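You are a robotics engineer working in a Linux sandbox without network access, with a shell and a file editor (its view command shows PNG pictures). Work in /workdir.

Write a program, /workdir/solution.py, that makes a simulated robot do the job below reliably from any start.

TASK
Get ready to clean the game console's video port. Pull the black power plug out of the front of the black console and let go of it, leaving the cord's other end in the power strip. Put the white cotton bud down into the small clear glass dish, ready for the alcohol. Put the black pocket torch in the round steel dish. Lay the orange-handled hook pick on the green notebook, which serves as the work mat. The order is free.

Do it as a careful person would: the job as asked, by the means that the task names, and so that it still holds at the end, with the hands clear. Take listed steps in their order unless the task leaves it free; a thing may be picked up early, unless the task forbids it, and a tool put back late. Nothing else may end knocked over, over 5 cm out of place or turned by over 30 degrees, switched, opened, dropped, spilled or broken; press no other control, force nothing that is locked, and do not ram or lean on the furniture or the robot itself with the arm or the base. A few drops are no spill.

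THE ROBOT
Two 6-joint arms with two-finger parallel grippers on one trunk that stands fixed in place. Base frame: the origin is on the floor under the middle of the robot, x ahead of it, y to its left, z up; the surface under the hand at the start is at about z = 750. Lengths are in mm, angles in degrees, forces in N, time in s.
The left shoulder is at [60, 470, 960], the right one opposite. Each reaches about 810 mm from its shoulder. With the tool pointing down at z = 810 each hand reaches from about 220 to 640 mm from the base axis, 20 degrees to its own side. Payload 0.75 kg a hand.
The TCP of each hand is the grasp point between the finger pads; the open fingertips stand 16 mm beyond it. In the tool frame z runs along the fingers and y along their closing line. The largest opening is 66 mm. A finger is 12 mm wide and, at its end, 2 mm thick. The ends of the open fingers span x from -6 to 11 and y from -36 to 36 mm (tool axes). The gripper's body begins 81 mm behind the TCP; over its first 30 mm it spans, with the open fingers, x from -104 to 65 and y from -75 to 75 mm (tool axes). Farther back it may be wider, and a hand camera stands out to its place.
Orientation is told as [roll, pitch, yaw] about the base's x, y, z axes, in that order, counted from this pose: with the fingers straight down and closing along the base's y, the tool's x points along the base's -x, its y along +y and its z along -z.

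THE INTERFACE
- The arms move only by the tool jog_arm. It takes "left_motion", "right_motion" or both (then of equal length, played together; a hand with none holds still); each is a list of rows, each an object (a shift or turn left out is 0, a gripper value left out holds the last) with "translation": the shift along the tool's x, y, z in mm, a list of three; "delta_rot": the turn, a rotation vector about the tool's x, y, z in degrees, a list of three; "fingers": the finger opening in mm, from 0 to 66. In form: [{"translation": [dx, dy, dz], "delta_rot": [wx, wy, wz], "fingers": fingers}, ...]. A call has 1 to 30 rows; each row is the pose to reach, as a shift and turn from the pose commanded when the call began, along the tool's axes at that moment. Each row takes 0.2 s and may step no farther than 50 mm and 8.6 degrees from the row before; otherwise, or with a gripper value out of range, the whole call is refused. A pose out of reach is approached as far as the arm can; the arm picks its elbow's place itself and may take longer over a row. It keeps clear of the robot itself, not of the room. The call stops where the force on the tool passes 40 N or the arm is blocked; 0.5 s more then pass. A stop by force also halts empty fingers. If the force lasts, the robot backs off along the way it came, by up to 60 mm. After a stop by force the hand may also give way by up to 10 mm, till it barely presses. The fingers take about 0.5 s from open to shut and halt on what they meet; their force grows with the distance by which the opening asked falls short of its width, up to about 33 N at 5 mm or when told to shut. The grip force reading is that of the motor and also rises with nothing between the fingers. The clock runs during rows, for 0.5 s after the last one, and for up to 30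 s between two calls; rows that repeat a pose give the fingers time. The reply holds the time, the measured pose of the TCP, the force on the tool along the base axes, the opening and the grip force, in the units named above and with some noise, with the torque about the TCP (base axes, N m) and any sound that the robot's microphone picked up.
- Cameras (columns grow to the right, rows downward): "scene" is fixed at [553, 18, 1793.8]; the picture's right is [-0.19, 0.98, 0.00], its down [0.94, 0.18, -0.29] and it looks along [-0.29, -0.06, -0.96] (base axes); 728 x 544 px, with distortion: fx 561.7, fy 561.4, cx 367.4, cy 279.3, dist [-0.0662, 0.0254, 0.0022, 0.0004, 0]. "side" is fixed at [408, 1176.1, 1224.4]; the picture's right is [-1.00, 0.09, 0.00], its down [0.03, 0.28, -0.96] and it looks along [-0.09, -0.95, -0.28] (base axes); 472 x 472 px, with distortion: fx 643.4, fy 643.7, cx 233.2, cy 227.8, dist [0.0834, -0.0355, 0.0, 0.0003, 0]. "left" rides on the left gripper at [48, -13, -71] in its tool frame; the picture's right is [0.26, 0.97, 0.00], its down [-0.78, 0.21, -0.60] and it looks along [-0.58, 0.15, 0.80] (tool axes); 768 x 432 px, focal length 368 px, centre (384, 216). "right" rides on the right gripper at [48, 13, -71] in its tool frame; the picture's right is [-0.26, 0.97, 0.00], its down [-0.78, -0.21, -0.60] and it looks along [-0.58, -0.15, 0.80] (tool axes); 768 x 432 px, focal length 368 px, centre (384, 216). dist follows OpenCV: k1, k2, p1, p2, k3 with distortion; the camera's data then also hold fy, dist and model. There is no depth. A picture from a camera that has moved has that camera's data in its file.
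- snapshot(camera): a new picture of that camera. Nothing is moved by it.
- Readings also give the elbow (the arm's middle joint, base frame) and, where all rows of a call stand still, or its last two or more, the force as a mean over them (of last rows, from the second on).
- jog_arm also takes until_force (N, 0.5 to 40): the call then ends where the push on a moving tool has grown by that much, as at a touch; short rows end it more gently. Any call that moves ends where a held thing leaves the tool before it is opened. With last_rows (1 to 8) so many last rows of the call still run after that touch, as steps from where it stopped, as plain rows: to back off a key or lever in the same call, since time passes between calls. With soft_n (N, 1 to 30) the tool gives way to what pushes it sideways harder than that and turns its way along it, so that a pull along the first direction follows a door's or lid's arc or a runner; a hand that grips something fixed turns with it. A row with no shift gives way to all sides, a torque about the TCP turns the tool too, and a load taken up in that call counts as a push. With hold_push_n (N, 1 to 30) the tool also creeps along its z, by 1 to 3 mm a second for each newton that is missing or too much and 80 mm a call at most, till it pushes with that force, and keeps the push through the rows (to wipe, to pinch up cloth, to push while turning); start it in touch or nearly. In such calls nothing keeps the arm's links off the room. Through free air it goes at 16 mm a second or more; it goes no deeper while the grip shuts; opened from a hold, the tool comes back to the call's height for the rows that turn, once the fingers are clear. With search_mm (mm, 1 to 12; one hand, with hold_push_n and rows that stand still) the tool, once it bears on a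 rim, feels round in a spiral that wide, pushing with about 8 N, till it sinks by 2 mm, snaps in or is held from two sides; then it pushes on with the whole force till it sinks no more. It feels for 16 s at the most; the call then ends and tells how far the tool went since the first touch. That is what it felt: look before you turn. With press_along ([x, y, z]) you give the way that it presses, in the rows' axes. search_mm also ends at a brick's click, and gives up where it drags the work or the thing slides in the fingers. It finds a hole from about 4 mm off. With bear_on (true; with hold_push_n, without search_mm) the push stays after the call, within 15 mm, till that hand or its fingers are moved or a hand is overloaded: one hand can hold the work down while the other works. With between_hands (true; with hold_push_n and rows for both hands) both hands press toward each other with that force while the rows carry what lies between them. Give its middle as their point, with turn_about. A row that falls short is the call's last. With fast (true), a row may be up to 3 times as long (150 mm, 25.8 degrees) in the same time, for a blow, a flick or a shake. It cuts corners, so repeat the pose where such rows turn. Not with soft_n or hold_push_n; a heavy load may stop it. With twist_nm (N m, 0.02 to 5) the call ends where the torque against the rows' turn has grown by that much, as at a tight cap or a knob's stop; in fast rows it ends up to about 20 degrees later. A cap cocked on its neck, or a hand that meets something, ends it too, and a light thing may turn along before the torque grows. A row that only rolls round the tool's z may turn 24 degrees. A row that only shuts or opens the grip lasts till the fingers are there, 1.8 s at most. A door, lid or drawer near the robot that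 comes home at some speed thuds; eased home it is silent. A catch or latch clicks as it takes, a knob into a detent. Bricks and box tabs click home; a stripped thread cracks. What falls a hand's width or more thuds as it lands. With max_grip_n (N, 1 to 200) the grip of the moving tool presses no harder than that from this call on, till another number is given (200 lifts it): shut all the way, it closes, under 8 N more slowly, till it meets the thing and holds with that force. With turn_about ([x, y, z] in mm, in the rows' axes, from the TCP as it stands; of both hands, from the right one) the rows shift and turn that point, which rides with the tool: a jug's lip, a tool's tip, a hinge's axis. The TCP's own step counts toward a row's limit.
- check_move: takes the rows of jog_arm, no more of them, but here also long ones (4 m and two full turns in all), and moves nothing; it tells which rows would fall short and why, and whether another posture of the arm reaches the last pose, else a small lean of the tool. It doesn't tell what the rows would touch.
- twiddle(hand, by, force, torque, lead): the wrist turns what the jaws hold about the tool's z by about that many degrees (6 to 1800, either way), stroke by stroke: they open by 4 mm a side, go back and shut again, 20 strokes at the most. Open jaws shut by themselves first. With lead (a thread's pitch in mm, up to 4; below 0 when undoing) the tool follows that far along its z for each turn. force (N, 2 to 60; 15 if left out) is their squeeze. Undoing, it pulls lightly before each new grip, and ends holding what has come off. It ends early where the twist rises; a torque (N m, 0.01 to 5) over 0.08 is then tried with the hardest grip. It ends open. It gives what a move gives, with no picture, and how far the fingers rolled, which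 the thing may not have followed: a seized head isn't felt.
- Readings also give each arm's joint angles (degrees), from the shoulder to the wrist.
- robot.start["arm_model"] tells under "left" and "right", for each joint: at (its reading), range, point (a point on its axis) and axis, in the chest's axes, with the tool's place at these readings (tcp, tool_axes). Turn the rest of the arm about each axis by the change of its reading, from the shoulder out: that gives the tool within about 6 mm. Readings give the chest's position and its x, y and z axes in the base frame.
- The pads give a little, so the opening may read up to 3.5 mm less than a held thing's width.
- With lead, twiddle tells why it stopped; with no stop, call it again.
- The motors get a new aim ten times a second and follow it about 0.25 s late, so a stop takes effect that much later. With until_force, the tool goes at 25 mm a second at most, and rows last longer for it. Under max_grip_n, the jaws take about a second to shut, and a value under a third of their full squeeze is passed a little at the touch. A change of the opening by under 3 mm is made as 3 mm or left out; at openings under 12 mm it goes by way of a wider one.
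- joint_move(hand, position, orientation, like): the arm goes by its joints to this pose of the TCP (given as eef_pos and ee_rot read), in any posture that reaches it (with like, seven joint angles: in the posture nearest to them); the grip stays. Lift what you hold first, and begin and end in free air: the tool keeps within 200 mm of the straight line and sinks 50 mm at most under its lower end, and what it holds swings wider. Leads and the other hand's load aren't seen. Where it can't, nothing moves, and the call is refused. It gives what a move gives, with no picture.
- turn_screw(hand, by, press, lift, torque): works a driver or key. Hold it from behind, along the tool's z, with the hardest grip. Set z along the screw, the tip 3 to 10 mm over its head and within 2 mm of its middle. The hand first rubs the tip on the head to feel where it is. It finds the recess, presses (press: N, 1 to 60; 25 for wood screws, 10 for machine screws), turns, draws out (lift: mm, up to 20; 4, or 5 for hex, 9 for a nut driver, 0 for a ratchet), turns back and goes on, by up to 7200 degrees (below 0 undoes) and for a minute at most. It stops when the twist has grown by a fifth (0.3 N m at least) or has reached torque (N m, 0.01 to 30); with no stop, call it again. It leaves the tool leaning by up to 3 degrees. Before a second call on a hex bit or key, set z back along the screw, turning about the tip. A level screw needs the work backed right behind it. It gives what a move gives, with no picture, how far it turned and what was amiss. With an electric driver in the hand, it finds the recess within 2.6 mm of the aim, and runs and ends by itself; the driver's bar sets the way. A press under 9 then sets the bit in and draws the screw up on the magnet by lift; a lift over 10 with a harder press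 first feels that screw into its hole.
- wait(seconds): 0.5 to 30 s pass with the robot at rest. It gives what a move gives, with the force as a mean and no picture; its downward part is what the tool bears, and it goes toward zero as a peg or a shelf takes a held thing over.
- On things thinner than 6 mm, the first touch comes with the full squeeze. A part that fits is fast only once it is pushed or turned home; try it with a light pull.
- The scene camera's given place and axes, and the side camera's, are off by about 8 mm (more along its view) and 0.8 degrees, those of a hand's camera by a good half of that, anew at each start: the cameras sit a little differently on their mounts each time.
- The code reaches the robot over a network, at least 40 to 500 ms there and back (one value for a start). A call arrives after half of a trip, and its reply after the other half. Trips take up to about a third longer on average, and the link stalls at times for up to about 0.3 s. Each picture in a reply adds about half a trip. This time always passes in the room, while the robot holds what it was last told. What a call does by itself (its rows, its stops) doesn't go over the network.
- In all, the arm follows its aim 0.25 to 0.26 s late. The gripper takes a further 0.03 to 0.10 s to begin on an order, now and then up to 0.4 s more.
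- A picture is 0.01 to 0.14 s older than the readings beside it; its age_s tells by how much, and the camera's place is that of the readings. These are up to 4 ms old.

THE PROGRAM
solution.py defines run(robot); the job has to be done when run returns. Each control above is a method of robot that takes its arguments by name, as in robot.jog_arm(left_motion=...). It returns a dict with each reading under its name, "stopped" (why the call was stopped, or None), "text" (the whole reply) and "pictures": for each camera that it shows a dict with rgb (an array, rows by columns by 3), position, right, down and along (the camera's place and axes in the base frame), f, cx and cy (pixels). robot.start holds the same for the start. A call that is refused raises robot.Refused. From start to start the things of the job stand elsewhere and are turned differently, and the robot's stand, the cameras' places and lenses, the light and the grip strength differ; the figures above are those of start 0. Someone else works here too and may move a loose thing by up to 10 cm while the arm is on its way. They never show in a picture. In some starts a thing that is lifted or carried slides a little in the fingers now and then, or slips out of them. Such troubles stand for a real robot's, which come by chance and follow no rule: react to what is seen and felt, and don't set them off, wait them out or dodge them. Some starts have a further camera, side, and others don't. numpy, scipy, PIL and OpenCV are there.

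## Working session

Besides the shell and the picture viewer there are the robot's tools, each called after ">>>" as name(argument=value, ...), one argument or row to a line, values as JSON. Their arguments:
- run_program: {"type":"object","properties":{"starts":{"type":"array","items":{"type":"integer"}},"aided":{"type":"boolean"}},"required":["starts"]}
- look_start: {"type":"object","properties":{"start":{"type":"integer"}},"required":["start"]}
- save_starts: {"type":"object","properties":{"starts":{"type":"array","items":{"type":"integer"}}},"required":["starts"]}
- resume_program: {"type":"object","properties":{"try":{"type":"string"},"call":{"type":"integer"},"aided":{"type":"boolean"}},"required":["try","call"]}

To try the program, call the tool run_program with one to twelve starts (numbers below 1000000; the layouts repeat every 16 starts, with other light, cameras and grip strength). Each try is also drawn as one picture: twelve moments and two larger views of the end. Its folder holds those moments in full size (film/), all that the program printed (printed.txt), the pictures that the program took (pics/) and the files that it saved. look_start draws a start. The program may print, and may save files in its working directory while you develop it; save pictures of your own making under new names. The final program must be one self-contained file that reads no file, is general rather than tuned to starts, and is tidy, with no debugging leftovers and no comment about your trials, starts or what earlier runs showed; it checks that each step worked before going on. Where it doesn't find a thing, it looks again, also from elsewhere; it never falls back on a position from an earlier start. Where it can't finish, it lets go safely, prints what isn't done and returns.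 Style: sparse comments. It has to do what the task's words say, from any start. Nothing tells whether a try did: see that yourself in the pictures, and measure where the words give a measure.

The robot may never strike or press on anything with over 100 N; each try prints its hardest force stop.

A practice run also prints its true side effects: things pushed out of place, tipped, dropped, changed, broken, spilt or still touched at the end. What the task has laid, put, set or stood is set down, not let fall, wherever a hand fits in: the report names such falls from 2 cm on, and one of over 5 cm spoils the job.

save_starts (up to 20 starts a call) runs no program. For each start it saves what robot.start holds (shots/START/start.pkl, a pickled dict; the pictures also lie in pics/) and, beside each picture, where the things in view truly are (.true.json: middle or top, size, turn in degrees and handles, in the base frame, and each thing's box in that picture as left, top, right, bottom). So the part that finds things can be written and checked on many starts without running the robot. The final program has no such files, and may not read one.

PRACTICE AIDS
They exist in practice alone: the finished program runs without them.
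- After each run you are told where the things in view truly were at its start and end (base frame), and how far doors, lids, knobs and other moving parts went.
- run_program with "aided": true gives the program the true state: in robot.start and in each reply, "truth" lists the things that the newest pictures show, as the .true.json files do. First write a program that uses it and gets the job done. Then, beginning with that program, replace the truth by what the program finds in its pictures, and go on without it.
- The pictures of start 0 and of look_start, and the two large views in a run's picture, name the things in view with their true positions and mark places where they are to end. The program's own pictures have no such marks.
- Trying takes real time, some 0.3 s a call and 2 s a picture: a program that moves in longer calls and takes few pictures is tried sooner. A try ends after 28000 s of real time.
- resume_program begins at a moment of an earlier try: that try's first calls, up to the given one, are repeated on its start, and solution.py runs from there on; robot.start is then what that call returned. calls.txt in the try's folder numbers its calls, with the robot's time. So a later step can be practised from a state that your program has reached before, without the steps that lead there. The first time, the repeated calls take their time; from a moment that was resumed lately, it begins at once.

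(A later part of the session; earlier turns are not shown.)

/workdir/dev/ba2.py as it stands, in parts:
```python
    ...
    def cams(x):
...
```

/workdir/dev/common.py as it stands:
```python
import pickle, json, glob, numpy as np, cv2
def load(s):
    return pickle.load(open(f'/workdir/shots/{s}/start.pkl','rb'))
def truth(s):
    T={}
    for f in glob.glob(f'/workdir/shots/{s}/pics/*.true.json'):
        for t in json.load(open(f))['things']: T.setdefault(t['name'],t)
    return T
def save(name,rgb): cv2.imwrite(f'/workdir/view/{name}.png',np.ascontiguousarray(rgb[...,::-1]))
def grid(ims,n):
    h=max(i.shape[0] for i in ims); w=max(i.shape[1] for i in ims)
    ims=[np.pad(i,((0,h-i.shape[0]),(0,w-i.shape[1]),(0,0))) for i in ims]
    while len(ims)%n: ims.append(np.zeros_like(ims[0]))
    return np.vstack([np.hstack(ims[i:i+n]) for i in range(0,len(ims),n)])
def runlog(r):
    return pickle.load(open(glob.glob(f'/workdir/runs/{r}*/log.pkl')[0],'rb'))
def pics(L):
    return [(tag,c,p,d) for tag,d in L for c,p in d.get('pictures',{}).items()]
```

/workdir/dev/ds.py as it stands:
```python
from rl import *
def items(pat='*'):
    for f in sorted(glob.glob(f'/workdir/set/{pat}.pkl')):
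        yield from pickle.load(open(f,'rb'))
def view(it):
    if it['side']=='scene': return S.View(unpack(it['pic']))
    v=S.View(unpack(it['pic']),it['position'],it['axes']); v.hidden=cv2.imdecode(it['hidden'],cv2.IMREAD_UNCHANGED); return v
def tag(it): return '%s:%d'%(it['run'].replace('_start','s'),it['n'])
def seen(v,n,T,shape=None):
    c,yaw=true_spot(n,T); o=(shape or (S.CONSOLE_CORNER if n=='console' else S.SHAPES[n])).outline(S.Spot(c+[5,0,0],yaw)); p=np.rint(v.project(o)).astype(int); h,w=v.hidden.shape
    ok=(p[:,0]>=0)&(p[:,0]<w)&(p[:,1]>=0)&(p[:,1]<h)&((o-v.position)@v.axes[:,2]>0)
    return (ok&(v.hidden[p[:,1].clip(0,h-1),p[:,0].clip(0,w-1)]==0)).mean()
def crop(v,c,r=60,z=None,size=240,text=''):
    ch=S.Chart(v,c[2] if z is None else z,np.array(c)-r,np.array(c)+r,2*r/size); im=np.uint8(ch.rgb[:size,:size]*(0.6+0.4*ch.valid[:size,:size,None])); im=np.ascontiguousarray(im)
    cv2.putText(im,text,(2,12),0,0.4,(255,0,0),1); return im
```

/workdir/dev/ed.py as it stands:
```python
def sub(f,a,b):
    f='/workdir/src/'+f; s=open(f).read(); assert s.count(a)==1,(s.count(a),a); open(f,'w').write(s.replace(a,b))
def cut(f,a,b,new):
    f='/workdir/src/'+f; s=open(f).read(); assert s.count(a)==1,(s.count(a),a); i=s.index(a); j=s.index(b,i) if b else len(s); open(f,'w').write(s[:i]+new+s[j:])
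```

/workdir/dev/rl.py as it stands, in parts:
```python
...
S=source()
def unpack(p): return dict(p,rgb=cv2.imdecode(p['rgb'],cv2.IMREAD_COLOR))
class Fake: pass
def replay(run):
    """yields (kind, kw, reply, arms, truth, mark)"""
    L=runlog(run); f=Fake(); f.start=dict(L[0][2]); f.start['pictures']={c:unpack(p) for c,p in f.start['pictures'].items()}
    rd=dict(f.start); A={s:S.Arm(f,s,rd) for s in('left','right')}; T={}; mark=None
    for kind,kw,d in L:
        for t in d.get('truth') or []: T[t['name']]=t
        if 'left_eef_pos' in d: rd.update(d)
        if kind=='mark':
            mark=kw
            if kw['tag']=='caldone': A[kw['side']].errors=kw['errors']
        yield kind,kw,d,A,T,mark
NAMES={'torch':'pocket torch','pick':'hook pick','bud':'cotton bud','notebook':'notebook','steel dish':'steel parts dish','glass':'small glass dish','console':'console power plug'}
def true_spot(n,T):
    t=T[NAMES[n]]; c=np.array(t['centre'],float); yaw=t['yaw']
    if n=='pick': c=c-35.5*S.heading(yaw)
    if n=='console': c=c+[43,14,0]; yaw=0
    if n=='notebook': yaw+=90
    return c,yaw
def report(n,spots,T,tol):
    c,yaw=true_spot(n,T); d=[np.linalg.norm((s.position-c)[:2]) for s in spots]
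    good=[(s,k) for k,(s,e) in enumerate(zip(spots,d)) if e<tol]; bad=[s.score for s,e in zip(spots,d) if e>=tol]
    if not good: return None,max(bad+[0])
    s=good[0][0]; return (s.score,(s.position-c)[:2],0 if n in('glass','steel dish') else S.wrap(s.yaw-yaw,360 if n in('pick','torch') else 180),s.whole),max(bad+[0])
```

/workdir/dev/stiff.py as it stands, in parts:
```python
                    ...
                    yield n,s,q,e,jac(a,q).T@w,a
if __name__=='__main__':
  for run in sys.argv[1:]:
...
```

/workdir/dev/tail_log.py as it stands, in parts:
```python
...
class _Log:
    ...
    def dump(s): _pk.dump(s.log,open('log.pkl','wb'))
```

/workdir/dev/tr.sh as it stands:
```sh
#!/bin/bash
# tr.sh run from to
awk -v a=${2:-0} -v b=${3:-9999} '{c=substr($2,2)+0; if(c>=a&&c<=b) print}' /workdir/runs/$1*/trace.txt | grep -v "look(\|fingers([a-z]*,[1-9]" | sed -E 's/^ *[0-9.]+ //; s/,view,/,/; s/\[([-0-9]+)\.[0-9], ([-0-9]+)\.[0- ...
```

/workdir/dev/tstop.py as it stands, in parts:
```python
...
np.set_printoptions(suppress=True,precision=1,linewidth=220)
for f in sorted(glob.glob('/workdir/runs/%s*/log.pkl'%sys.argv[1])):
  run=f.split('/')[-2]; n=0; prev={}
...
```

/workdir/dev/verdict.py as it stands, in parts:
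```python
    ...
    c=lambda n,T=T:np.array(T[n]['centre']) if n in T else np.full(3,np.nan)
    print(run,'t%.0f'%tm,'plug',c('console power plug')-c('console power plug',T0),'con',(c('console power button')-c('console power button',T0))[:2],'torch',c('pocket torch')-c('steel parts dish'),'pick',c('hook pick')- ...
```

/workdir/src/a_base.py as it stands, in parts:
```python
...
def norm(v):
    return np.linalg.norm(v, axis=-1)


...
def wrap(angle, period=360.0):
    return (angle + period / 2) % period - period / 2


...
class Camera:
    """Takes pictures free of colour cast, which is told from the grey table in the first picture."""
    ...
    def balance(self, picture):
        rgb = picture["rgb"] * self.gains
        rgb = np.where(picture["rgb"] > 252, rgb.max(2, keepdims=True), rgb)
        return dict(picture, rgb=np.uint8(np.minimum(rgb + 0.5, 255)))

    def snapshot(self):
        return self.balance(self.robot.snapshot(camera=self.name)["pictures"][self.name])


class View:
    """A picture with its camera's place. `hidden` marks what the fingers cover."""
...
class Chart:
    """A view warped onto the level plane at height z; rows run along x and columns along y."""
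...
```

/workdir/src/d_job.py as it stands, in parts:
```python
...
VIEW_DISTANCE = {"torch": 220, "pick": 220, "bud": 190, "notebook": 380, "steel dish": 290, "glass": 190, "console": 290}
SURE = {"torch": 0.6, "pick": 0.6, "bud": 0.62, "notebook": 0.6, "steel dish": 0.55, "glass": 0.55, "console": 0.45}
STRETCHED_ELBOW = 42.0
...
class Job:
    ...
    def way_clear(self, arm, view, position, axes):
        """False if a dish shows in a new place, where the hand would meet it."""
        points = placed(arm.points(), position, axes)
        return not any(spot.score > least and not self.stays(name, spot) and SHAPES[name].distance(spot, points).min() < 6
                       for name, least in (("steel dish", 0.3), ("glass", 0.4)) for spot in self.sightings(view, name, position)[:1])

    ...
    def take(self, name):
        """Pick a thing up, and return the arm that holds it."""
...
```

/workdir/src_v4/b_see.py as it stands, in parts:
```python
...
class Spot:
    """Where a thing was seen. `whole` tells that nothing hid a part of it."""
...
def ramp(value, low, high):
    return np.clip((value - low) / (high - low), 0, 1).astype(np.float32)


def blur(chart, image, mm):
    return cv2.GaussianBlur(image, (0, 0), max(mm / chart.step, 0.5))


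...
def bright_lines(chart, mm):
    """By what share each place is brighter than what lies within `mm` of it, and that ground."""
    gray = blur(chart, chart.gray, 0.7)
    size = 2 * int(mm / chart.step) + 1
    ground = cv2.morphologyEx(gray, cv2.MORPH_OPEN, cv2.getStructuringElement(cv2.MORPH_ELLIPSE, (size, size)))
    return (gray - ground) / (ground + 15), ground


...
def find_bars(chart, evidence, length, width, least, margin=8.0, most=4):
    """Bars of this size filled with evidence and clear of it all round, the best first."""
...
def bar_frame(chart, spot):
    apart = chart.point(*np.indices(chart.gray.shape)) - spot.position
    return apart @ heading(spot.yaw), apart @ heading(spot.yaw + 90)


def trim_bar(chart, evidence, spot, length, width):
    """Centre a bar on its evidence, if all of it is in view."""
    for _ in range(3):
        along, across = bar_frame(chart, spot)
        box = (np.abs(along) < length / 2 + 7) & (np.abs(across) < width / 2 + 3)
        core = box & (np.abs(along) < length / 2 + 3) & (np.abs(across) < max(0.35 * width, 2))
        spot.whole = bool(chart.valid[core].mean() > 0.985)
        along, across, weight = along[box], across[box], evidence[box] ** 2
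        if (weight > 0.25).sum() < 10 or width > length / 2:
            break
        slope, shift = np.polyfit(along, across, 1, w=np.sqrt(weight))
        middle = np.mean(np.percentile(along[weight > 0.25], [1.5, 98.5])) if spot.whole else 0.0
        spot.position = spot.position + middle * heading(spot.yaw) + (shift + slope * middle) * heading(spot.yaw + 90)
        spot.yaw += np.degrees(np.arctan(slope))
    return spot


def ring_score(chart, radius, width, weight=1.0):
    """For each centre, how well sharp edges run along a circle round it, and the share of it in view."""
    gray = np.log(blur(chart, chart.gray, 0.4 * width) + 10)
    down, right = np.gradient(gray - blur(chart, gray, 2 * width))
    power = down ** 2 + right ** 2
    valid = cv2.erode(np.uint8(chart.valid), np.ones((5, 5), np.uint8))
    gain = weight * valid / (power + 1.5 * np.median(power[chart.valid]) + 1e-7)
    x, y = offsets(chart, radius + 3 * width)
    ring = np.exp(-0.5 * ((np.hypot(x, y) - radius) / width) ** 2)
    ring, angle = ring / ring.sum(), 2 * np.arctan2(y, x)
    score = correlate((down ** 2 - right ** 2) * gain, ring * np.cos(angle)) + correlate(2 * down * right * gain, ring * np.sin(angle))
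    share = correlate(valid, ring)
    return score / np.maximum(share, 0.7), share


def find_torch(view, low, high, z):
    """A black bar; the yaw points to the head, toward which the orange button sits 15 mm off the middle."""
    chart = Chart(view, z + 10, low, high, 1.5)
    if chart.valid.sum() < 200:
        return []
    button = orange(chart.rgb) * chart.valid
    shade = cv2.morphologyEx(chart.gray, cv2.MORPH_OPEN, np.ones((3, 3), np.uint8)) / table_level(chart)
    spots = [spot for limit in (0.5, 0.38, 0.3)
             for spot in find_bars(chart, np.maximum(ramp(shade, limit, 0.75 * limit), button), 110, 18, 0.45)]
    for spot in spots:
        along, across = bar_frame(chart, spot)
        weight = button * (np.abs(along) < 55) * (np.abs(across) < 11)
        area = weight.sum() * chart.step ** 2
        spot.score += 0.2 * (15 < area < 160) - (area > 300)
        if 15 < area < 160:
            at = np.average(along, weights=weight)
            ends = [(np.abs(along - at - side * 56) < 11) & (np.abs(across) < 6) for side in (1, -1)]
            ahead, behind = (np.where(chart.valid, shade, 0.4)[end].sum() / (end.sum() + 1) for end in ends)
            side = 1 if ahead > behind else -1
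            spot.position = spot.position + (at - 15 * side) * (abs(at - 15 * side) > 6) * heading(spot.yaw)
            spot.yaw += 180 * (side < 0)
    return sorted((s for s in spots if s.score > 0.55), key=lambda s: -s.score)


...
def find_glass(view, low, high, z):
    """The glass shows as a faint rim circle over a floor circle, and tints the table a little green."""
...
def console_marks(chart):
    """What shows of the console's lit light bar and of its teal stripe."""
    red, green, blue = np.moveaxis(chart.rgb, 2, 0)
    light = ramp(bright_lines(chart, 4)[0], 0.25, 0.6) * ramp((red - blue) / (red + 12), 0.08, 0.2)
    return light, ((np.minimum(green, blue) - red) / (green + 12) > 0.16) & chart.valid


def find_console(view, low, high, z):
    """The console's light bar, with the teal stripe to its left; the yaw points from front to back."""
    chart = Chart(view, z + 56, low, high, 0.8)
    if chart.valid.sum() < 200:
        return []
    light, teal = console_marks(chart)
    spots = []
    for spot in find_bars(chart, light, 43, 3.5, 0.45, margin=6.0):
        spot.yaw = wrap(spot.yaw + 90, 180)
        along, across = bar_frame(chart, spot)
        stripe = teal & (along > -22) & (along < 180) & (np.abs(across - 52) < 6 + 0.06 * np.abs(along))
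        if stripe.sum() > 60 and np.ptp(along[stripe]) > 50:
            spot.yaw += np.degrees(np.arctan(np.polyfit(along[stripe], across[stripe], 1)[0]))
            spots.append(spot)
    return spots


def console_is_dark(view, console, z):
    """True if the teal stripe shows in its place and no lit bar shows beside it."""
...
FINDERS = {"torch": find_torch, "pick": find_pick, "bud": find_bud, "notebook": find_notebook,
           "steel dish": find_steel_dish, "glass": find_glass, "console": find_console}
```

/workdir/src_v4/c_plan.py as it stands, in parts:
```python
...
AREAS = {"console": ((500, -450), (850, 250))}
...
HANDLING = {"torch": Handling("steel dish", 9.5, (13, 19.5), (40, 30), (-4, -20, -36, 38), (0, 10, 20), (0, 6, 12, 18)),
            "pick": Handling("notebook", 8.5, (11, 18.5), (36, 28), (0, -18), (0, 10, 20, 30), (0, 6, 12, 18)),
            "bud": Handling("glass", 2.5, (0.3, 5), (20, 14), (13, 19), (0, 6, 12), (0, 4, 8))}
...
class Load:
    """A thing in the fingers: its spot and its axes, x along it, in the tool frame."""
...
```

```bash
cd /workdir/dev; cat > tstress.py <<'EOF'
from rl import *
from ds import seen
from multiprocessing import Pool
cv2.setNumThreads(1)
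def spoil(rgb,mode,rng):
    x=rgb.astype(np.float32)
    if mode=='pink': x=x*[1.22,0.96,0.82]
    if mode=='blue': x=x*[0.82,1.02,1.17]
    if mode=='dark': x=x*0.55+rng.normal(0,1.5,x.shape)
    if mode=='bright': x=x*1.3
    if mode=='blur': x=cv2.GaussianBlur(x,(0,0),1.6)+rng.normal(0,1.5,x.shape)
    if mode=='grain': x=x+rng.normal(0,5,x.shape)+rng.normal(0,3,x.shape[:2])[...,None]
    return np.uint8(np.clip(x+0.5,0,255))
MODES=sys.argv[2].split(',')
def one(run):
    rng=np.random.default_rng(0); out=[]; n=0; cams={}; T={}
    for kind,kw,d,A,T,mark in replay(run):
        n+=kind not in('mark','start')
        if kind=='start':
            for m in MODES:
                f=Fake(); f.start={'pictures':{c:dict(p,rgb=spoil(unpack(p)['rgb'],m,rng)) for c,p in d['pictures'].items()}}
                cams[m]={c:S.Camera(f,c) for c in('left','right')}
        if kind=='snapshot': last=(n,d['pictures'][kw['camera']],dict(T))
        if kind=='mark' and kw['tag']=='looked' and kw['name']!='hover' and NAMES[kw['name']] in last[2]:
            name,TT=kw['name'],last[2]
            a=A[kw['side']]; a.load=kw['load'] and S.Load(**kw['load']); a.opening=kw['width']
            pic=unpack(last[1]); v=a.view(pic); a.load=None
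            c,yaw=true_spot(name,TT); s=seen(v,name,TT); fl=0
            if name in S.HANDLING:
                fl=c[2]-750-S.HANDLING[name].radius
                if fl>20: continue
                fl=13 if fl>8 else 0
            if name=='console' and c[2]<770: continue
            if s<0.8: continue
            for m in MODES:
                p=dict(pic,rgb=spoil(pic['rgb'],m,rng))
                v.rgb=p['rgb'] if m=='raw' else cams[m][a.side].balance(p)['rgb']
                sp=S.FINDERS[name](v,kw['guess']-175,kw['guess']+175,750+fl)
                g,b=report(name,sp,TT,25)
                out.append((run,last[0],name,m,g[0] if g else 0,b))
    return out
if __name__=='__main__':
    runs=[f.split('/')[-2] for f in sorted(glob.glob('/workdir/runs/%s*/log.pkl'%sys.argv[1]))]
    with Pool(2) as p: R=sum(p.map(one,runs),[])
    pickle.dump(R,open('stress.pkl','wb'))
    for name in NAMES:
        s='%-10s'%name
        for m in MODES:
            r=np.array([x[4:] for x in R if x[2]==name and x[3]==m]); sure=S.SURE[name]
            s+=' | %s %d/%d f%d p10 %.2f'%(m,((r[:,0]>=sure)&(r[:,0]>r[:,1])).sum(),len(r),((r[:,1]>=sure)&(r[:,1]>r[:,0])).sum(),np.percentile(r[:,0],10))
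        print(s)
EOF
time OMP_NUM_THREADS=1 python3 tstress.py 026 raw,bal,pink,blue,dark,bright,blur,grain
```

```text
torch      | raw 56/60 f4 p10 0.88 | bal 56/60 f4 p10 0.88 | pink 56/60 f4 p10 0.88 | blue 56/60 f4 p10 0.88 | dark 56/60 f4 p10 0.88 | bright 56/60 f4 p10 0.88 | blur 55/60 f5 p10 0.85 | grain 56/60 f4 p10 0.88
pick       | raw 53/53 f0 p10 0.93 | bal 53/53 f0 p10 0.92 | pink 51/53 f0 p10 0.77 | blue 53/53 f0 p10 0.92 | dark 53/53 f0 p10 0.91 | bright 49/53 f0 p10 0.65 | blur 53/53 f0 p10 0.93 | grain 53/53 f0 p10 0.91
bud        | raw 36/37 f0 p10 0.76 | bal 36/37 f0 p10 0.77 | pink 36/37 f0 p10 0.76 | blue 36/37 f0 p10 0.76 | dark 36/37 f0 p10 0.76 | bright 34/37 f0 p10 0.69 | blur 36/37 f0 p10 0.79 | grain 36/37 f0 p10 0.76
notebook   | raw 43/43 f0 p10 0.83 | bal 43/43 f0 p10 0.82 | pink 43/43 f0 p10 0.82 | blue 43/43 f0 p10 0.82 | dark 43/43 f0 p10 0.82 | bright 43/43 f0 p10 0.82 | blur 43/43 f0 p10 0.80 | grain 43/43 f0 p10 0.78
steel dish | raw 41/41 f0 p10 0.83 | bal 41/41 f0 p10 0.83 | pink 41/41 f0 p10 0.83 | blue 41/41 f0 p10 0.83 | dark 41/41 f0 p10 0.79 | bright 41/41 f0 p10 0.83 | blur 41/41 f0 p10 0.84 | grain 41/41 f0 p10 0.70
glass      | raw 102/108 f0 p10 0.62 | bal 102/108 f0 p10 0.62 | pink 101/108 f0 p10 0.62 | blue 101/108 f0 p10 0.61 | dark 99/108 f0 p10 0.57 | bright 101/108 f0 p10 0.62 | blur 105/108 f0 p10 0.61 | grain 36/108 f0 p10 0.37
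console    | raw 28/28 f0 p10 0.91 | bal 28/28 f0 p10 0.86 | pink 28/28 f0 p10 0.85 | blue 27/28 f0 p10 0.73 | dark 28/28 f0 p10 0.76 | bright 15/28 f0 p10 0.00 | blur 23/28 f0 p10 0.00 | grain 28/28 f0 p10 0.80
real	6m53.723s
user	12m54.114s
sys	0m22.130s
```

```bash
cd /workdir/dev; python3 - <<'EOF'
import pickle
R=pickle.load(open('stress.pkl','rb'))
print([ (r[0][4:],r[1],round(r[4],2),round(r[5],2)) for r in R if r[2]=='torch' and r[3]=='bal' and r[5]>r[4]])
print([ (r[0][4:],r[1],round(r[4],2),round(r[5],2)) for r in R if r[2]=='glass' and r[3]=='bal' and r[4]<0.6])
EOF
cat > mkcon.py <<'EOF'
# cache of (view, truth) for console and glass looks of aided runs, balanced
from rl import *
from ds import seen
out=[]
for f in sorted(glob.glob('/workdir/runs/02[346]*/log.pkl')):
    run=f.split('/')[-2]; n=0
    for kind,kw,d,A,T,mark in replay(run):
        n+=kind not in('mark','start')
        if kind=='snapshot': last=(n,d['pictures'][kw['camera']],dict(T))
        if kind=='mark' and kw['tag']=='looked' and kw['name']!='hover' and NAMES[kw['name']] in last[2]:
            a=A[kw['side']]; a.load=kw['load'] and S.Load(**kw['load']); a.opening=kw['width']
            v=a.view(unpack(last[1])); a.load=None
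            out.append(dict(run=run,n=last[0],side=a.side,pic=last[1],T=last[2],name=kw['name'],guess=kw['guess'],position=v.position,axes=v.axes,hidden=cv2.imencode('.png',v.hidden)[1],gains=a.camera.gains,seen=seen(v,kw['name'],last[2])))
for name in NAMES: pickle.dump([o for o in out if o['name']==name],open('/workdir/set/_%s.cache'%name,'wb'))
print(len(out))
EOF
python3 mkcon.py; python3 - <<'EOF'
from ds import *
I=pickle.load(open('/workdir/set/_console.cache','rb')); ims=[]; done=set()
for it in I:
    c,yaw=true_spot('console',it['T']); k=(it['run'][4:],c[2]>770)
    if k in done or (c[2]<770 and len(done)%3): continue
    done.add(k); v=view(it); c0=np.r_[it['guess'][:2],806]
    ch=S.Chart(v,806,c0-50,c0+50,0.8); L=S.bright_lines(ch,4)[0]*ch.valid; m=S.console_marks(ch)[0]>0.8
    ims.append(crop(v,c0,75,size=160,text='%s %s'%(it['run'][-2:],np.median(ch.rgb[m],0).astype(int) if m.sum()>20 else '-')))
save('m',grid(ims[:32],8))
EOF
```

```text
[('start67', 104, 0, np.float64(0.91)), ('start67', 294, 0, np.float64(0.89)), ('start74', 106, 0, np.float64(0.85)), ('start74', 275, 0, np.float64(0.85))]
[('start68', 228, 0.46, 0.2), ('start68', 233, 0.55, 0.22), ('start68', 251, 0.5, 0.21), ('start68', 256, 0.59, 0.23), ('start69', 249, 0.5, 0), ('start69', 251, 0.44, 0.22), ('start69', 269, 0.5, 0.26), ('start69', 271, 0.48, 0.22)]
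949
```

View /workdir/view/m.png

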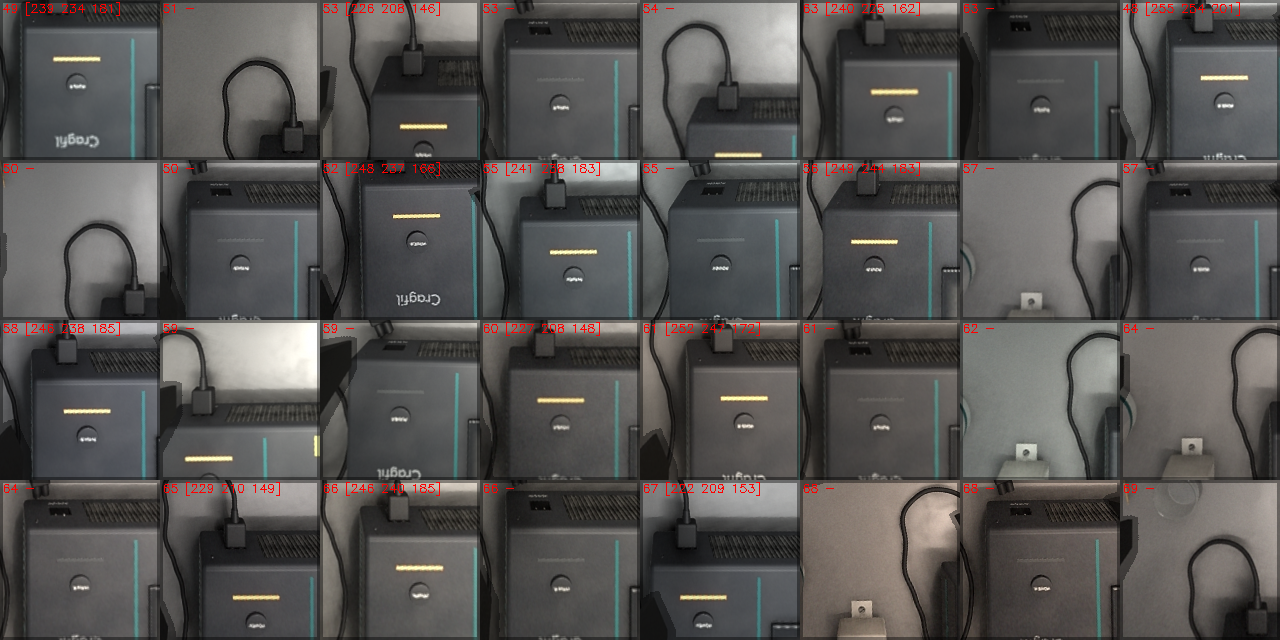

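```bash
cd /workdir/dev; cat > st.py <<'EOF'
from ds import *
from multiprocessing import Pool
cv2.setNumThreads(1)
def spoil(rgb,mode,rng):
    x=rgb.astype(np.float32)
    if mode=='pink': x=x*[1.22,0.96,0.82]
    if mode=='blue': x=x*[0.82,1.02,1.17]
    if mode=='dark': x=x*0.55+rng.normal(0,1.5,x.shape)
    if mode=='bright': x=x*1.3
    if mode=='blur': x=cv2.GaussianBlur(x,(0,0),1.6)+rng.normal(0,1.5,x.shape)
    if mode=='grain': x=x+rng.normal(0,5,x.shape)+rng.normal(0,3,x.shape[:2])[...,None]
    return np.uint8(np.clip(x+0.5,0,255))
def cached(name): return pickle.load(open('/workdir/set/_%s.cache'%name,'rb'))
def mview(it,mode):
    v=view(it); cam=S.Camera.__new__(S.Camera); cam.gains=it['gains']/{'pink':[1.22,0.96,0.82],'blue':[0.82,1.02,1.17]}.get(mode,1)
    v.rgb=cam.balance({'rgb':spoil(v.rgb,mode,np.random.default_rng(it['n']))})['rgb']; return v
def sview(s,mode='bal'):
    d=load(s); f=Fake(); p=dict(d['pictures']['scene']); p['rgb']=spoil(np.ascontiguousarray(p['rgb']),mode,np.random.default_rng(s)); f.start={'pictures':{'scene':p}}
    return S.View(S.Camera(f,'scene').balance(p))
STARTS=sorted(int(x) for x in os.listdir('/workdir/shots'))
EOF
cat > tcon.py <<'EOF'
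from st import *
I=cached('console')
def one(a):
    it,m=a; c,yaw=true_spot('console',it['T']); v=mview(it,m)
    if c[2]>770:
        if it['seen']<0.8: return None
        g,b=report('console',S.find_console(v,it['guess']-175,it['guess']+175,750.),it['T'],25)
        dark=S.console_is_dark(v,S.Spot(np.r_[c[:2]+[7,2],806],0.),750.)
        return ('lit',g[0] if g else 0,b,dark,abs(g[2]) if g else 0)
    return ('off',0,0,S.console_is_dark(v,S.Spot(it['guess'],0.),750.),0)
def sc(a):
    s,m=a; T=truth(s)
    if 'console power plug' not in T: return None
    g,b=report('console',S.find_console(sview(s,m),*S.AREAS['console'],750.),T,45); return (g[0] if g else 0,b)
if __name__=='__main__':
  with Pool(2) as p:
    for m in 'bal pink blue dark bright blur grain'.split():
        R=[r for r in p.map(one,[(it,m) for it in I]) if r]; L=np.array([r[1:] for r in R if r[0]=='lit'],float); O=[r[3] for r in R if r[0]=='off']
        print(m,'lit found %d/%d p5 %.2f false %d, called dark %d, yaw p95 %.1f; off called dark %d/%d'%((L[:,0]>0.45).sum(),len(L),np.percentile(L[:,0],5),(L[:,1]>0).sum(),L[:,2].sum(),np.percentile(L[:,3],95),sum(O),len(O)))
    R=np.array([r for r in p.map(sc,[(s,'bal') for s in STARTS]) if r]); print('scene',(R[:,0]>0).sum(),'/',len(R),'false',(R[:,1]>0).sum())
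EOF
time OMP_NUM_THREADS=1 python3 tcon.py
```

```text
bal lit found 67/67 p5 0.81 false 0, called dark 0, yaw p95 1.2; off called dark 56/56
pink lit found 67/67 p5 0.75 false 0, called dark 0, yaw p95 1.2; off called dark 56/56
blue lit found 66/67 p5 0.74 false 0, called dark 0, yaw p95 1.2; off called dark 56/56
dark lit found 67/67 p5 0.75 false 0, called dark 0, yaw p95 1.2; off called dark 56/56
bright lit found 19/67 p5 0.00 false 0, called dark 7, yaw p95 0.9; off called dark 56/56
blur lit found 59/67 p5 0.00 false 0, called dark 2, yaw p95 1.2; off called dark 56/56
grain lit found 67/67 p5 0.76 false 0, called dark 0, yaw p95 1.2; off called dark 56/56
scene 146 / 156 false 0
real	8m27.392s
user	15m52.823s
sys	0m12.333s
```

```bash
cd /workdir/dev; grep -n "def console_marks" -A6 ../src/b_see.py; python3 - <<'EOF'
from st import *
I=[it for it in cached('console') if it['seen']>0.8]
for m in ('bal','bright','blur'):
    rows={True:[],False:[]}
    for it in I[::3]:
        c,yaw=true_spot('console',it['T']); lit=c[2]>770
        v=mview(it,'bal')
        if lit:
            sp=S.find_console(v,np.r_[c[:2],0]-[60,60,0],np.r_[c[:2],0]+[170,90,0],750.)
            if not sp: continue
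            sp=sp[0]
        else: sp=S.Spot(it['guess'],0.)
        v=mview(it,m); ch=S.Chart(v,806,sp.position-70,sp.position+120,0.8); al,ac=S.bar_frame(ch,sp)
        core=(abs(al)<(1.5 if lit else 8))&(abs(ac)<19); fl=(abs(al)>4.8)&(abs(al)<10)&(abs(ac)<19)
        r,g,b=np.moveaxis(ch.rgb,2,0); l4=S.bright_lines(ch,4)[0]; l6=S.bright_lines(ch,6)[0]
        st=(abs(ac-52)<1)&(al>0)&(al<100)&ch.valid
        q=50 if lit else 97
        rows[lit].append([np.percentile(l4[core],q),np.percentile(l6[core],q),np.percentile(l6[fl],90),np.percentile(((r-b)/(r+12))[core],q),np.percentile(r[core],q),np.median(((np.minimum(g,b)-r)/(g+12))[st]) if st.any() else np.nan])
    np.set_printoptions(precision=2)
    for k in rows: print(m,'lit' if k else 'off','min',np.nanmin(rows[k],0),'max',np.nanmax(rows[k],0))
EOF
```

```text
240:def console_marks(chart):
241-    """What shows of the console's lit light bar and of its teal stripe."""
242-    red, green, blue = np.moveaxis(chart.rgb, 2, 0)
243-    light = ramp(bright_lines(chart, 4)[0], 0.25, 0.6) * ramp((red - blue) / (red + 12), 0.08, 0.2)
244-    return light, ((np.minimum(green, blue) - red) / (green + 12) > 0.16) & chart.valid
245-
246-
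bal lit min [  0.89   0.91   0.01   0.16 205.     0.3 ] max [  1.63   1.66   0.07   0.3  255.     0.41]
bal off min [ 0.09  0.09  0.01 -0.04 79.    0.13] max [  0.2    0.22   0.15  -0.01 116.     0.42]
bright lit min [  0.63   0.63   0.01   0.   253.     0.31] max [  1.4    1.45   0.07   0.21 255.     0.42]
bright off min [  0.1    0.1    0.01  -0.04 102.     0.13] max [  0.21   0.22   0.16  -0.01 152.     0.43]
blur lit min [  0.4    0.5    0.     0.18 164.     0.24] max [  0.77   0.94   0.04   0.3  212.5    0.34]
blur off min [ 0.03  0.05  0.   -0.03 74.    0.19] max [  0.1    0.12   0.1    0.   110.23   0.36]
```

```bash
cd /workdir/dev; python3 - <<'EOF'
from ed import *
sub('b_see.py','''    light = ramp(bright_lines(chart, 4)[0], 0.25, 0.6) * ramp((red - blue) / (red + 12), 0.08, 0.2)
''','''    glow = np.maximum(ramp((red - blue) / (red + 12), 0.05, 0.14), ramp(red, 230, 248))
    light = glow * ramp(bright_lines(chart, 6)[0], 0.26, 0.46)
''')
EOF
cat > tgl.py <<'EOF'
from st import *
import inspect,re
SRC=open('/workdir/src/b_see.py').read()
RS=SRC[SRC.index('def ring_score'):SRC.index('def find_torch')]
I=[it for it in cached('glass') if it['seen']>0.8][::3]
def one(a):
    it,m,k=a; exec(RS.replace('0.4 * width','%g * width'%k),S.__dict__)
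    g,b=report('glass',S.find_glass(mview(it,m),it['guess']-120,it['guess']+120,750.),it['T'],25)
    return (g[0] if g else 0,b)
if __name__=='__main__':
  with Pool(2) as p:
    for k in (0.4,0.8,1.1):
      for m in 'bal grain'.split():
        R=np.array(p.map(one,[(it,m,k) for it in I])); print(k,m,'ok %d/%d'%((R[:,0]>0.55).sum(),len(R)),'p5/25/50',np.percentile(R[:,0],[5,25,50]).round(2).tolist(),'false p90/max',np.percentile(R[:,1],[90,100]).round(2).tolist(),flush=True)
EOF
time OMP_NUM_THREADS=1 python3 tgl.py
```

```text
0.4 bal ok 86/86 p5/25/50 [0.64, 0.79, 0.86] false p90/max [0.28, 0.32]
0.4 grain ok 39/86 p5/25/50 [0.4, 0.45, 0.53] false p90/max [0.23, 0.26]
0.8 bal ok 86/86 p5/25/50 [0.73, 0.86, 0.94] false p90/max [0.34, 0.41]
0.8 grain ok 82/86 p5/25/50 [0.56, 0.63, 0.72] false p90/max [0.27, 0.3]
1.1 bal ok 86/86 p5/25/50 [0.77, 0.85, 0.92] false p90/max [0.39, 0.52]
1.1 grain ok 86/86 p5/25/50 [0.58, 0.65, 0.77] false p90/max [0.31, 0.36]
real	0m48.421s
user	1m29.314s
sys	0m4.271s
```

```bash
cd /workdir/dev; python3 - <<'EOF'
from ed import *
sub('b_see.py','blur(chart, chart.gray, 0.4 * width)','blur(chart, chart.gray, 0.8)')
sub('d_job.py','"glass": 0.55, "console"','"glass": 0.58, "console"')
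sub('d_job.py','("glass", 0.4))','("glass", 0.48))')
EOF
cat > tall.py <<'EOF'
from st import *
name=sys.argv[1]; I=[it for it in cached(name) if it['seen']>0.8][::int(sys.argv[3]) if len(sys.argv)>3 else 1]
def one(a):
    it,m=a
    g,b=report(name,S.FINDERS[name](mview(it,m),it['guess']-175,it['guess']+175,750.),it['T'],25)
    return (g[0] if g else 0,b)
def sc(s):
    T=truth(s)
    if NAMES[name] not in T: return None
    sp=S.FINDERS[name](sview(s),*S.AREAS.get(name,S.WORK_AREA),750.); c,_=true_spot(name,T)
    return next((k for k,x in enumerate(sp) if np.linalg.norm((x.position-c)[:2])<50),9)
if __name__=='__main__':
  with Pool(2) as p:
    for m in sys.argv[2].split(','):
      if m=='scene': R=[r for r in p.map(sc,STARTS) if r is not None]; print(name,'scene rank',np.bincount(R).tolist(),flush=True); continue
      R=np.array(p.map(one,[(it,m) for it in I])); print(name,m,'ok %d/%d'%((R[:,0]>S.SURE[name]).sum(),len(R)),'p0/5/25/50',np.percentile(R[:,0],[0,5,25,50]).round(2).tolist(),'false p90/99/max',np.percentile(R[:,1],[90,99,100]).round(2).tolist(),flush=True)
EOF
export OMP_NUM_THREADS=1; time (python3 tall.py glass bal,grain,scene; python3 tall.py "steel dish" bal,grain,scene 2; python3 tall.py bud scene)
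```

```text
glass bal ok 258/258 p0/5/25/50 [0.58, 0.71, 0.85, 0.93] false p90/99/max [0.36, 0.55, 0.56]
glass grain ok 215/258 p0/5/25/50 [0.39, 0.53, 0.63, 0.7] false p90/99/max [0.28, 0.4, 0.44]
glass scene rank [147, 4, 0, 0, 0, 0, 0, 0, 0, 5]
steel dish bal ok 49/49 p0/5/25/50 [0.8, 0.82, 0.85, 0.89] false p90/99/max [0.34, 0.38, 0.39]
steel dish grain ok 49/49 p0/5/25/50 [0.66, 0.7, 0.72, 0.75] false p90/99/max [0.26, 0.29, 0.3]
steel dish scene rank [135, 11, 2, 3, 0, 0, 0, 0, 0, 5]
bud scene rank [145, 1, 0, 2, 0, 0, 0, 0, 0, 8]
real	5m4.251s
user	9m26.128s
sys	0m18.105s
```

```bash
cd /workdir/dev; sed -i "s/for m in 'bal pink blue dark bright blur grain'.split()/for m in sys.argv[1].split(',')/" tcon.py; time OMP_NUM_THREADS=1 python3 tcon.py bal,bright,blur,grain
```

```text
bal lit found 67/67 p5 0.94 false 1, called dark 0, yaw p95 1.2; off called dark 55/56
bright lit found 67/67 p5 0.84 false 1, called dark 0, yaw p95 1.2; off called dark 55/56
blur lit found 67/67 p5 0.92 false 0, called dark 0, yaw p95 1.2; off called dark 55/56
grain lit found 67/67 p5 0.94 false 2, called dark 0, yaw p95 1.1; off called dark 53/56
scene 149 / 156 false 0
real	4m44.019s
user	8m55.424s
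sys	0m7.544s
```

```bash
cd /workdir/dev; cat > tfalse.py <<'EOF'
from st import *
def con(it):
    out=[]; c,yaw=true_spot('console',it['T'])
    for m in('bal','grain'):
        v=mview(it,m)
        for s in S.find_console(v,it['guess']-175,it['guess']+175,750.):
            if c[2]<770 or np.linalg.norm((s.position-c)[:2])>25: out.append((crop(v,s.position,90,size=220,text='%s %s %.2f y%.0f'%(tag(it),m[0],s.score,s.yaw))))
    return out[:1]
def gl(it):
    c,yaw=true_spot('glass',it['T']); v=mview(it,'bal')
    return [(crop(v,s.position,60,size=220,text='%s %.2f'%(tag(it),s.score))) for s in S.find_glass(v,it['guess']-175,it['guess']+175,750.) if s.score>0.43 and np.linalg.norm((s.position-c)[:2])>25]
if __name__=='__main__':
  with Pool(2) as p:
    a=sum(p.map(con,cached('console')),[]); b=sum(p.map(gl,cached('glass')),[]); print(len(a),len(b))
  save('m',grid((a[:6]+b)[:18],6))
EOF
time OMP_NUM_THREADS=1 python3 tfalse.py
```

```text
5 11
real	1m54.101s
user	3m32.766s
sys	0m3.681s
```

View /workdir/view/m.png

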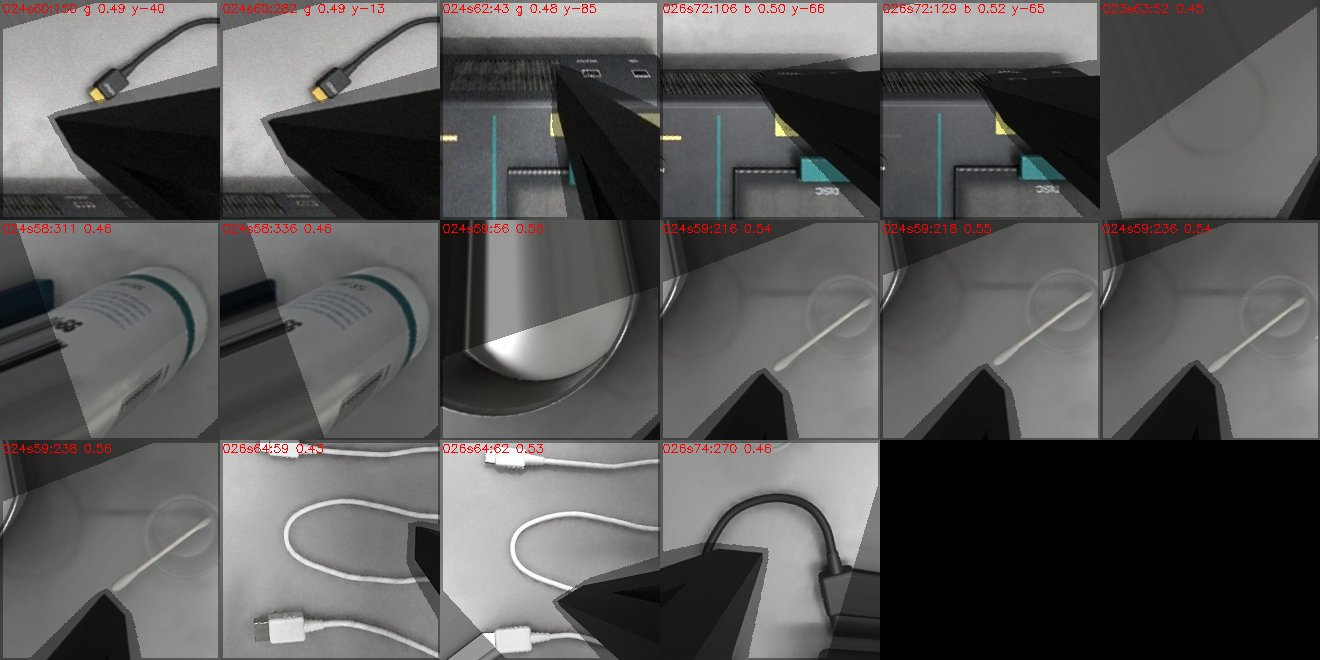

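```bash
cd /workdir/dev; python3 - <<'EOF'
from ed import *
sub('b_see.py','find_bars(chart, light, 43, 3.5, 0.45, margin=6.0)','find_bars(chart, light, 43, 3.5, 0.6, margin=6.0)')
sub('d_job.py','"glass": 0.58, "console": 0.45}','"glass": 0.6, "console": 0.6}')
EOF
python3 - <<'EOF'
from st import *
ims=[]
for it in cached('torch'):
    c,yaw=true_spot('torch',it['T']); fl=13 if c[2]>768 else 0
    if it['seen']<0.8: continue
    v=mview(it,'bal'); sp=S.find_torch(v,it['guess']-175,it['guess']+175,750.+fl)
    if not sp or np.linalg.norm((sp[0].position-c)[:2])>16 or abs(S.wrap(sp[0].yaw-yaw))>15:
        print(tag(it),c,yaw,np.array(it['T']['steel parts dish']['centre']),[(s.position[:2].round().tolist(),round(s.yaw),round(s.score,2)) for s in sp[:3]])
        ims.append(crop(v,c+[6,0,0],95,size=260,text=tag(it)))
save('m',grid(ims[:10],5))
EOF
```

```text
024s50:106 [ 340. -384.  774.] -100.0 [ 339. -387.  771.] [([340.0, -415.0], 80, np.float64(0.92)), ([341.0, -415.0], 80, np.float64(0.88)), ([341.0, -415.0], 80, np.float64(0.8))]
024s50:267 [ 340. -384.  774.] -100.0 [ 339. -387.  771.] [([340.0, -415.0], 79, np.float64(0.91)), ([340.0, -415.0], 80, np.float64(0.89)), ([341.0, -415.0], 80, np.float64(0.81))]
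024s60:120 [ 325. -438.  774.] -120.0 [ 324. -443.  771.] [([318.0, -465.0], 60, np.float64(0.88)), ([318.0, -465.0], 60, np.float64(0.85)), ([318.0, -465.0], 60, np.float64(0.83))]
024s60:228 [ 325. -438.  774.] -120.0 [ 324. -443.  771.] [([318.0, -465.0], 60, np.float64(0.89)), ([318.0, -465.0], 60, np.float64(0.85)), ([318.0, -465.0], 60, np.float64(0.82))]
026s67:104 [ 315. -401.  774.] -101.0 [ 314. -403.  771.] [([313.0, -431.0], 79, np.float64(0.91)), ([314.0, -431.0], 79, np.float64(0.88)), ([314.0, -431.0], 79, np.float64(0.8))]
026s67:294 [ 315. -401.  774.] -101.0 [ 314. -403.  771.] [([313.0, -431.0], 79, np.float64(0.89)), ([314.0, -431.0], 79, np.float64(0.89)), ([314.0, -431.0], 79, np.float64(0.8))]
026s74:106 [ 326. -321.  774.] -94.0 [ 329. -322.  771.] [([317.0, -351.0], 86, np.float64(0.85)), ([317.0, -351.0], 87, np.float64(0.79)), ([318.0, -351.0], 88, np.float64(0.76))]
026s74:275 [ 326. -321.  774.] -94.0 [ 329. -322.  771.] [([316.0, -351.0], 86, np.float64(0.85)), ([317.0, -351.0], 87, np.float64(0.84)), ([318.0, -351.0], 88, np.float64(0.8))]
```

View /workdir/view/m.png

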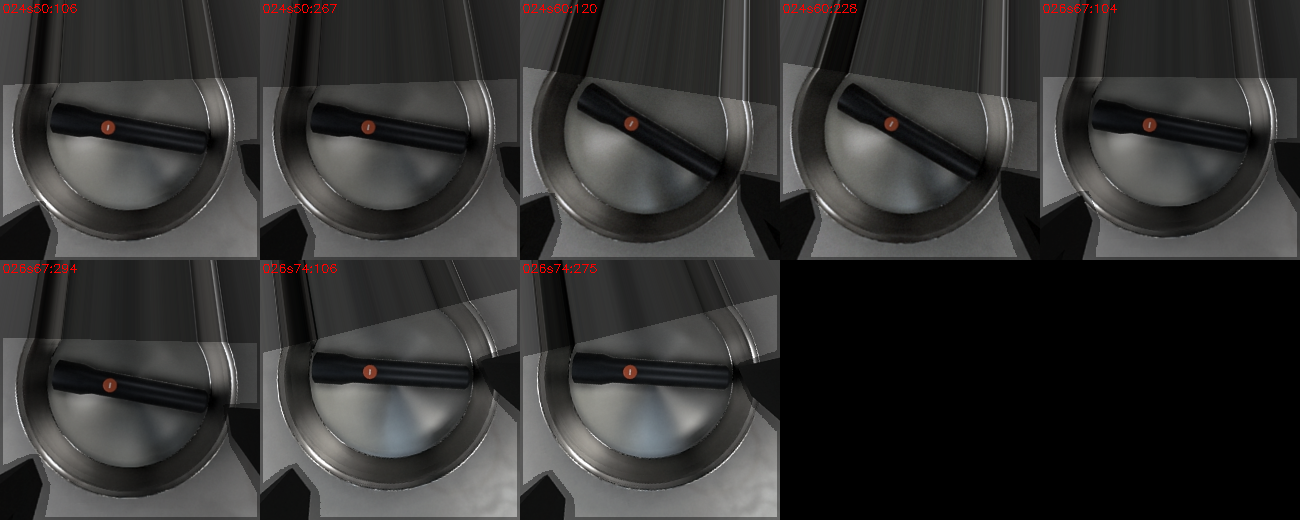

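```bash
cd /workdir; dev/tr.sh 026_start67 100 112; echo; dev/tr.sh 026_start74 102 110; echo; dev/tr.sh 024_start60 116 124; grep -c "> take(torch)" runs/02[467]*/trace.txt | grep -v ":1"
```

```text
c102 detect(view,steel dish,[318,-399,791]) -> Spot(318,-398|0 s0.98) 
c104 detect(view,torch,[319,-399,750]) -> Spot(313,-431|79 s0.91) 
c106 detect(view,torch,[313,-431,773]) -> Spot(320,-396|260 s1.11) 
c108 detect(view,torch,[319,-396,773]) -> Spot(318,-405|260 s0.95) 
c108 is_home(torch) -> True 
c108 > unplug()
c110 detect(view,console,[703,-135,806]) -> Spot(703,-136|-0 s0.96) 

c104 detect(view,steel dish,[320,-323,791]) -> Spot(326,-323|0 s0.98) 
c106 detect(view,torch,[318,-323,750]) -> Spot(317,-351|86 s0.85) 
c108 detect(view,torch,[316,-351,773]) -> Spot(318,-319|266 s1.13) 
c110 detect(view,torch,[318,-318,773]) -> Spot(318,-327|266 s0.88) 
c110 is_home(torch) -> True 
c110 > unplug()

c118 detect(view,steel dish,[332,-440,791]) -> Spot(332,-439|0 s0.81) 
c120 detect(view,torch,[332,-439,750]) -> Spot(318,-465|60 s0.88) 
c122 detect(view,torch,[318,-464,773]) -> Spot(335,-434|241 s1.13) 
c124 detect(view,torch,[335,-434,773]) -> Spot(331,-439|239 s1.14) 
c124 is_home(torch) -> True 
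c124 > unplug()
runs/024_start56/trace.txt:2
runs/024_start57/trace.txt:2
```

```bash
cd /workdir/dev; cat > ttorch.py <<'EOF'
from st import *
I=[it for it in cached('torch') if it['seen']>0.5]
H=[dict(it,gains=np.ones(3)) for it in items('0[12]*') if it['name'] in('hover','torch') and it['side']!='scene' and not it['load'] and 'pocket torch' in it['T'] and np.linalg.norm((np.array(it['T']['pocket torch']['centre'])-it['guess'])[:2])<40]
def one(it):
    c,yaw=true_spot('torch',it['T']); fl=13 if c[2]>768 else 0
    if c[2]>780: return None
    sp=S.find_torch(mview(it,'bal'),it['guess']-175,it['guess']+175,750.+fl)
    return ('miss' if not sp else 'flip' if abs(S.wrap(sp[0].yaw-yaw))>30 else 'off' if np.linalg.norm((sp[0].position-c)[:2]-[5,0])>14 else 'ok', fl, it['name'], tag(it))
def sc(s):
    T=truth(s); c,yaw=true_spot('torch',T); sp=S.find_torch(sview(s),c-120,c+120,750.)
    return 'miss' if not sp else 'flip' if abs(S.wrap(sp[0].yaw-yaw))>30 else 'ok'
if __name__=='__main__':
  from collections import Counter
  with Pool(2) as p:
    R=[r for r in p.map(one,I+H) if r]; print(Counter(r[:3] for r in R)); print([r for r in R if r[0]!='ok'][:14])
    print(Counter(p.map(sc,[s for s in STARTS if 'pocket torch' in truth(s)])))
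EOF
export OMP_NUM_THREADS=1; time python3 ttorch.py; python3 - <<'EOF'
from ed import *
sub('b_see.py','''            ends = [(np.abs(along - at - side * 56) < 11) & (np.abs(across) < 6) for side in (1, -1)]
            ahead, behind = (np.where(chart.valid, shade, 0.4)[end].sum() / (end.sum() + 1) for end in ends)
            side = 1 if ahead > behind else -1
''','''            # The body goes on, darker than its flanks, only on the tail's side.
            ends = [np.abs(along - at - side * 54) < 9 for side in (1, -1)]
            core, flanks = np.abs(across) < 6, np.abs(np.abs(across) - 16) < 3
            ahead, behind = (mean(lit, end & flanks) - mean(lit, end & core) for end in ends) if False else (0, 0)
            side = 1 if ahead < behind else -1
''')
sub('b_see.py','''            ahead, behind = (mean(lit, end & flanks) - mean(lit, end & core) for end in ends) if False else (0, 0)
''','''            ahead, behind = (np.log(mean_seen(chart, shade, end & flanks, 0.6) / mean_seen(chart, shade, end & core, 0.4)) for end in ends)
''')
sub('b_see.py','''def trim_bar(''','''def mean_seen(chart, image, region, unseen):
    """The mean over a region, with a given value for what is out of view."""
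    return (np.where(chart.valid, image, unseen)[region].sum() + unseen) / (region.sum() + 1)


def trim_bar(''')
EOF
python3 ttorch.py
```

```text
Counter({('ok', 0, 'torch'): 138, ('ok', 13, 'torch'): 82, ('ok', 0, 'hover'): 22, ('flip', 13, 'torch'): 10, ('off', 0, 'torch'): 4, ('off', 0, 'hover'): 3, ('off', 13, 'torch'): 2, ('flip', 0, 'torch'): 1, ('flip', 0, 'hover'): 1})
[('flip', 13, 'torch', '024s50:106'), ('flip', 13, 'torch', '024s50:267'), ('off', 0, 'torch', '024s58:64'), ('off', 0, 'torch', '024s58:76'), ('flip', 0, 'torch', '024s60:78'), ('flip', 13, 'torch', '024s60:120'), ('flip', 13, 'torch', '024s60:228'), ('flip', 13, 'torch', '026s67:104'), ('flip', 13, 'torch', '026s67:294'), ('off', 0, 'torch', '026s74:64'), ('flip', 13, 'torch', '026s74:106'), ('off', 13, 'torch', '026s74:110'), ('flip', 13, 'torch', '026s74:275'), ('off', 13, 'torch', '026s74:279')]
Counter({'ok': 141, 'flip': 13, 'miss': 2})
Counter({('ok', 0, 'torch'): 138, ('ok', 13, 'torch'): 92, ('ok', 0, 'hover'): 22, ('off', 0, 'torch'): 4, ('off', 0, 'hover'): 3, ('off', 13, 'torch'): 2, ('flip', 0, 'torch'): 1, ('flip', 0, 'hover'): 1})
[('off', 0, 'torch', '024s58:64'), ('off', 0, 'torch', '024s58:76'), ('flip', 0, 'torch', '024s60:78'), ('off', 0, 'torch', '026s74:64'), ('off', 13, 'torch', '026s74:110'), ('off', 13, 'torch', '026s74:279'), ('flip', 0, 'hover', '010s21:270'), ('off', 0, 'torch', '011s26:64'), ('off', 0, 'hover', '011s26:67'), ('off', 0, 'hover', '011s27:83'), ('off', 0, 'hover', '011s30:70')]
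Counter({'ok': 141, 'flip': 13, 'miss': 2})
real	0m59.473s
user	1m54.280s
sys	0m0.834s
```

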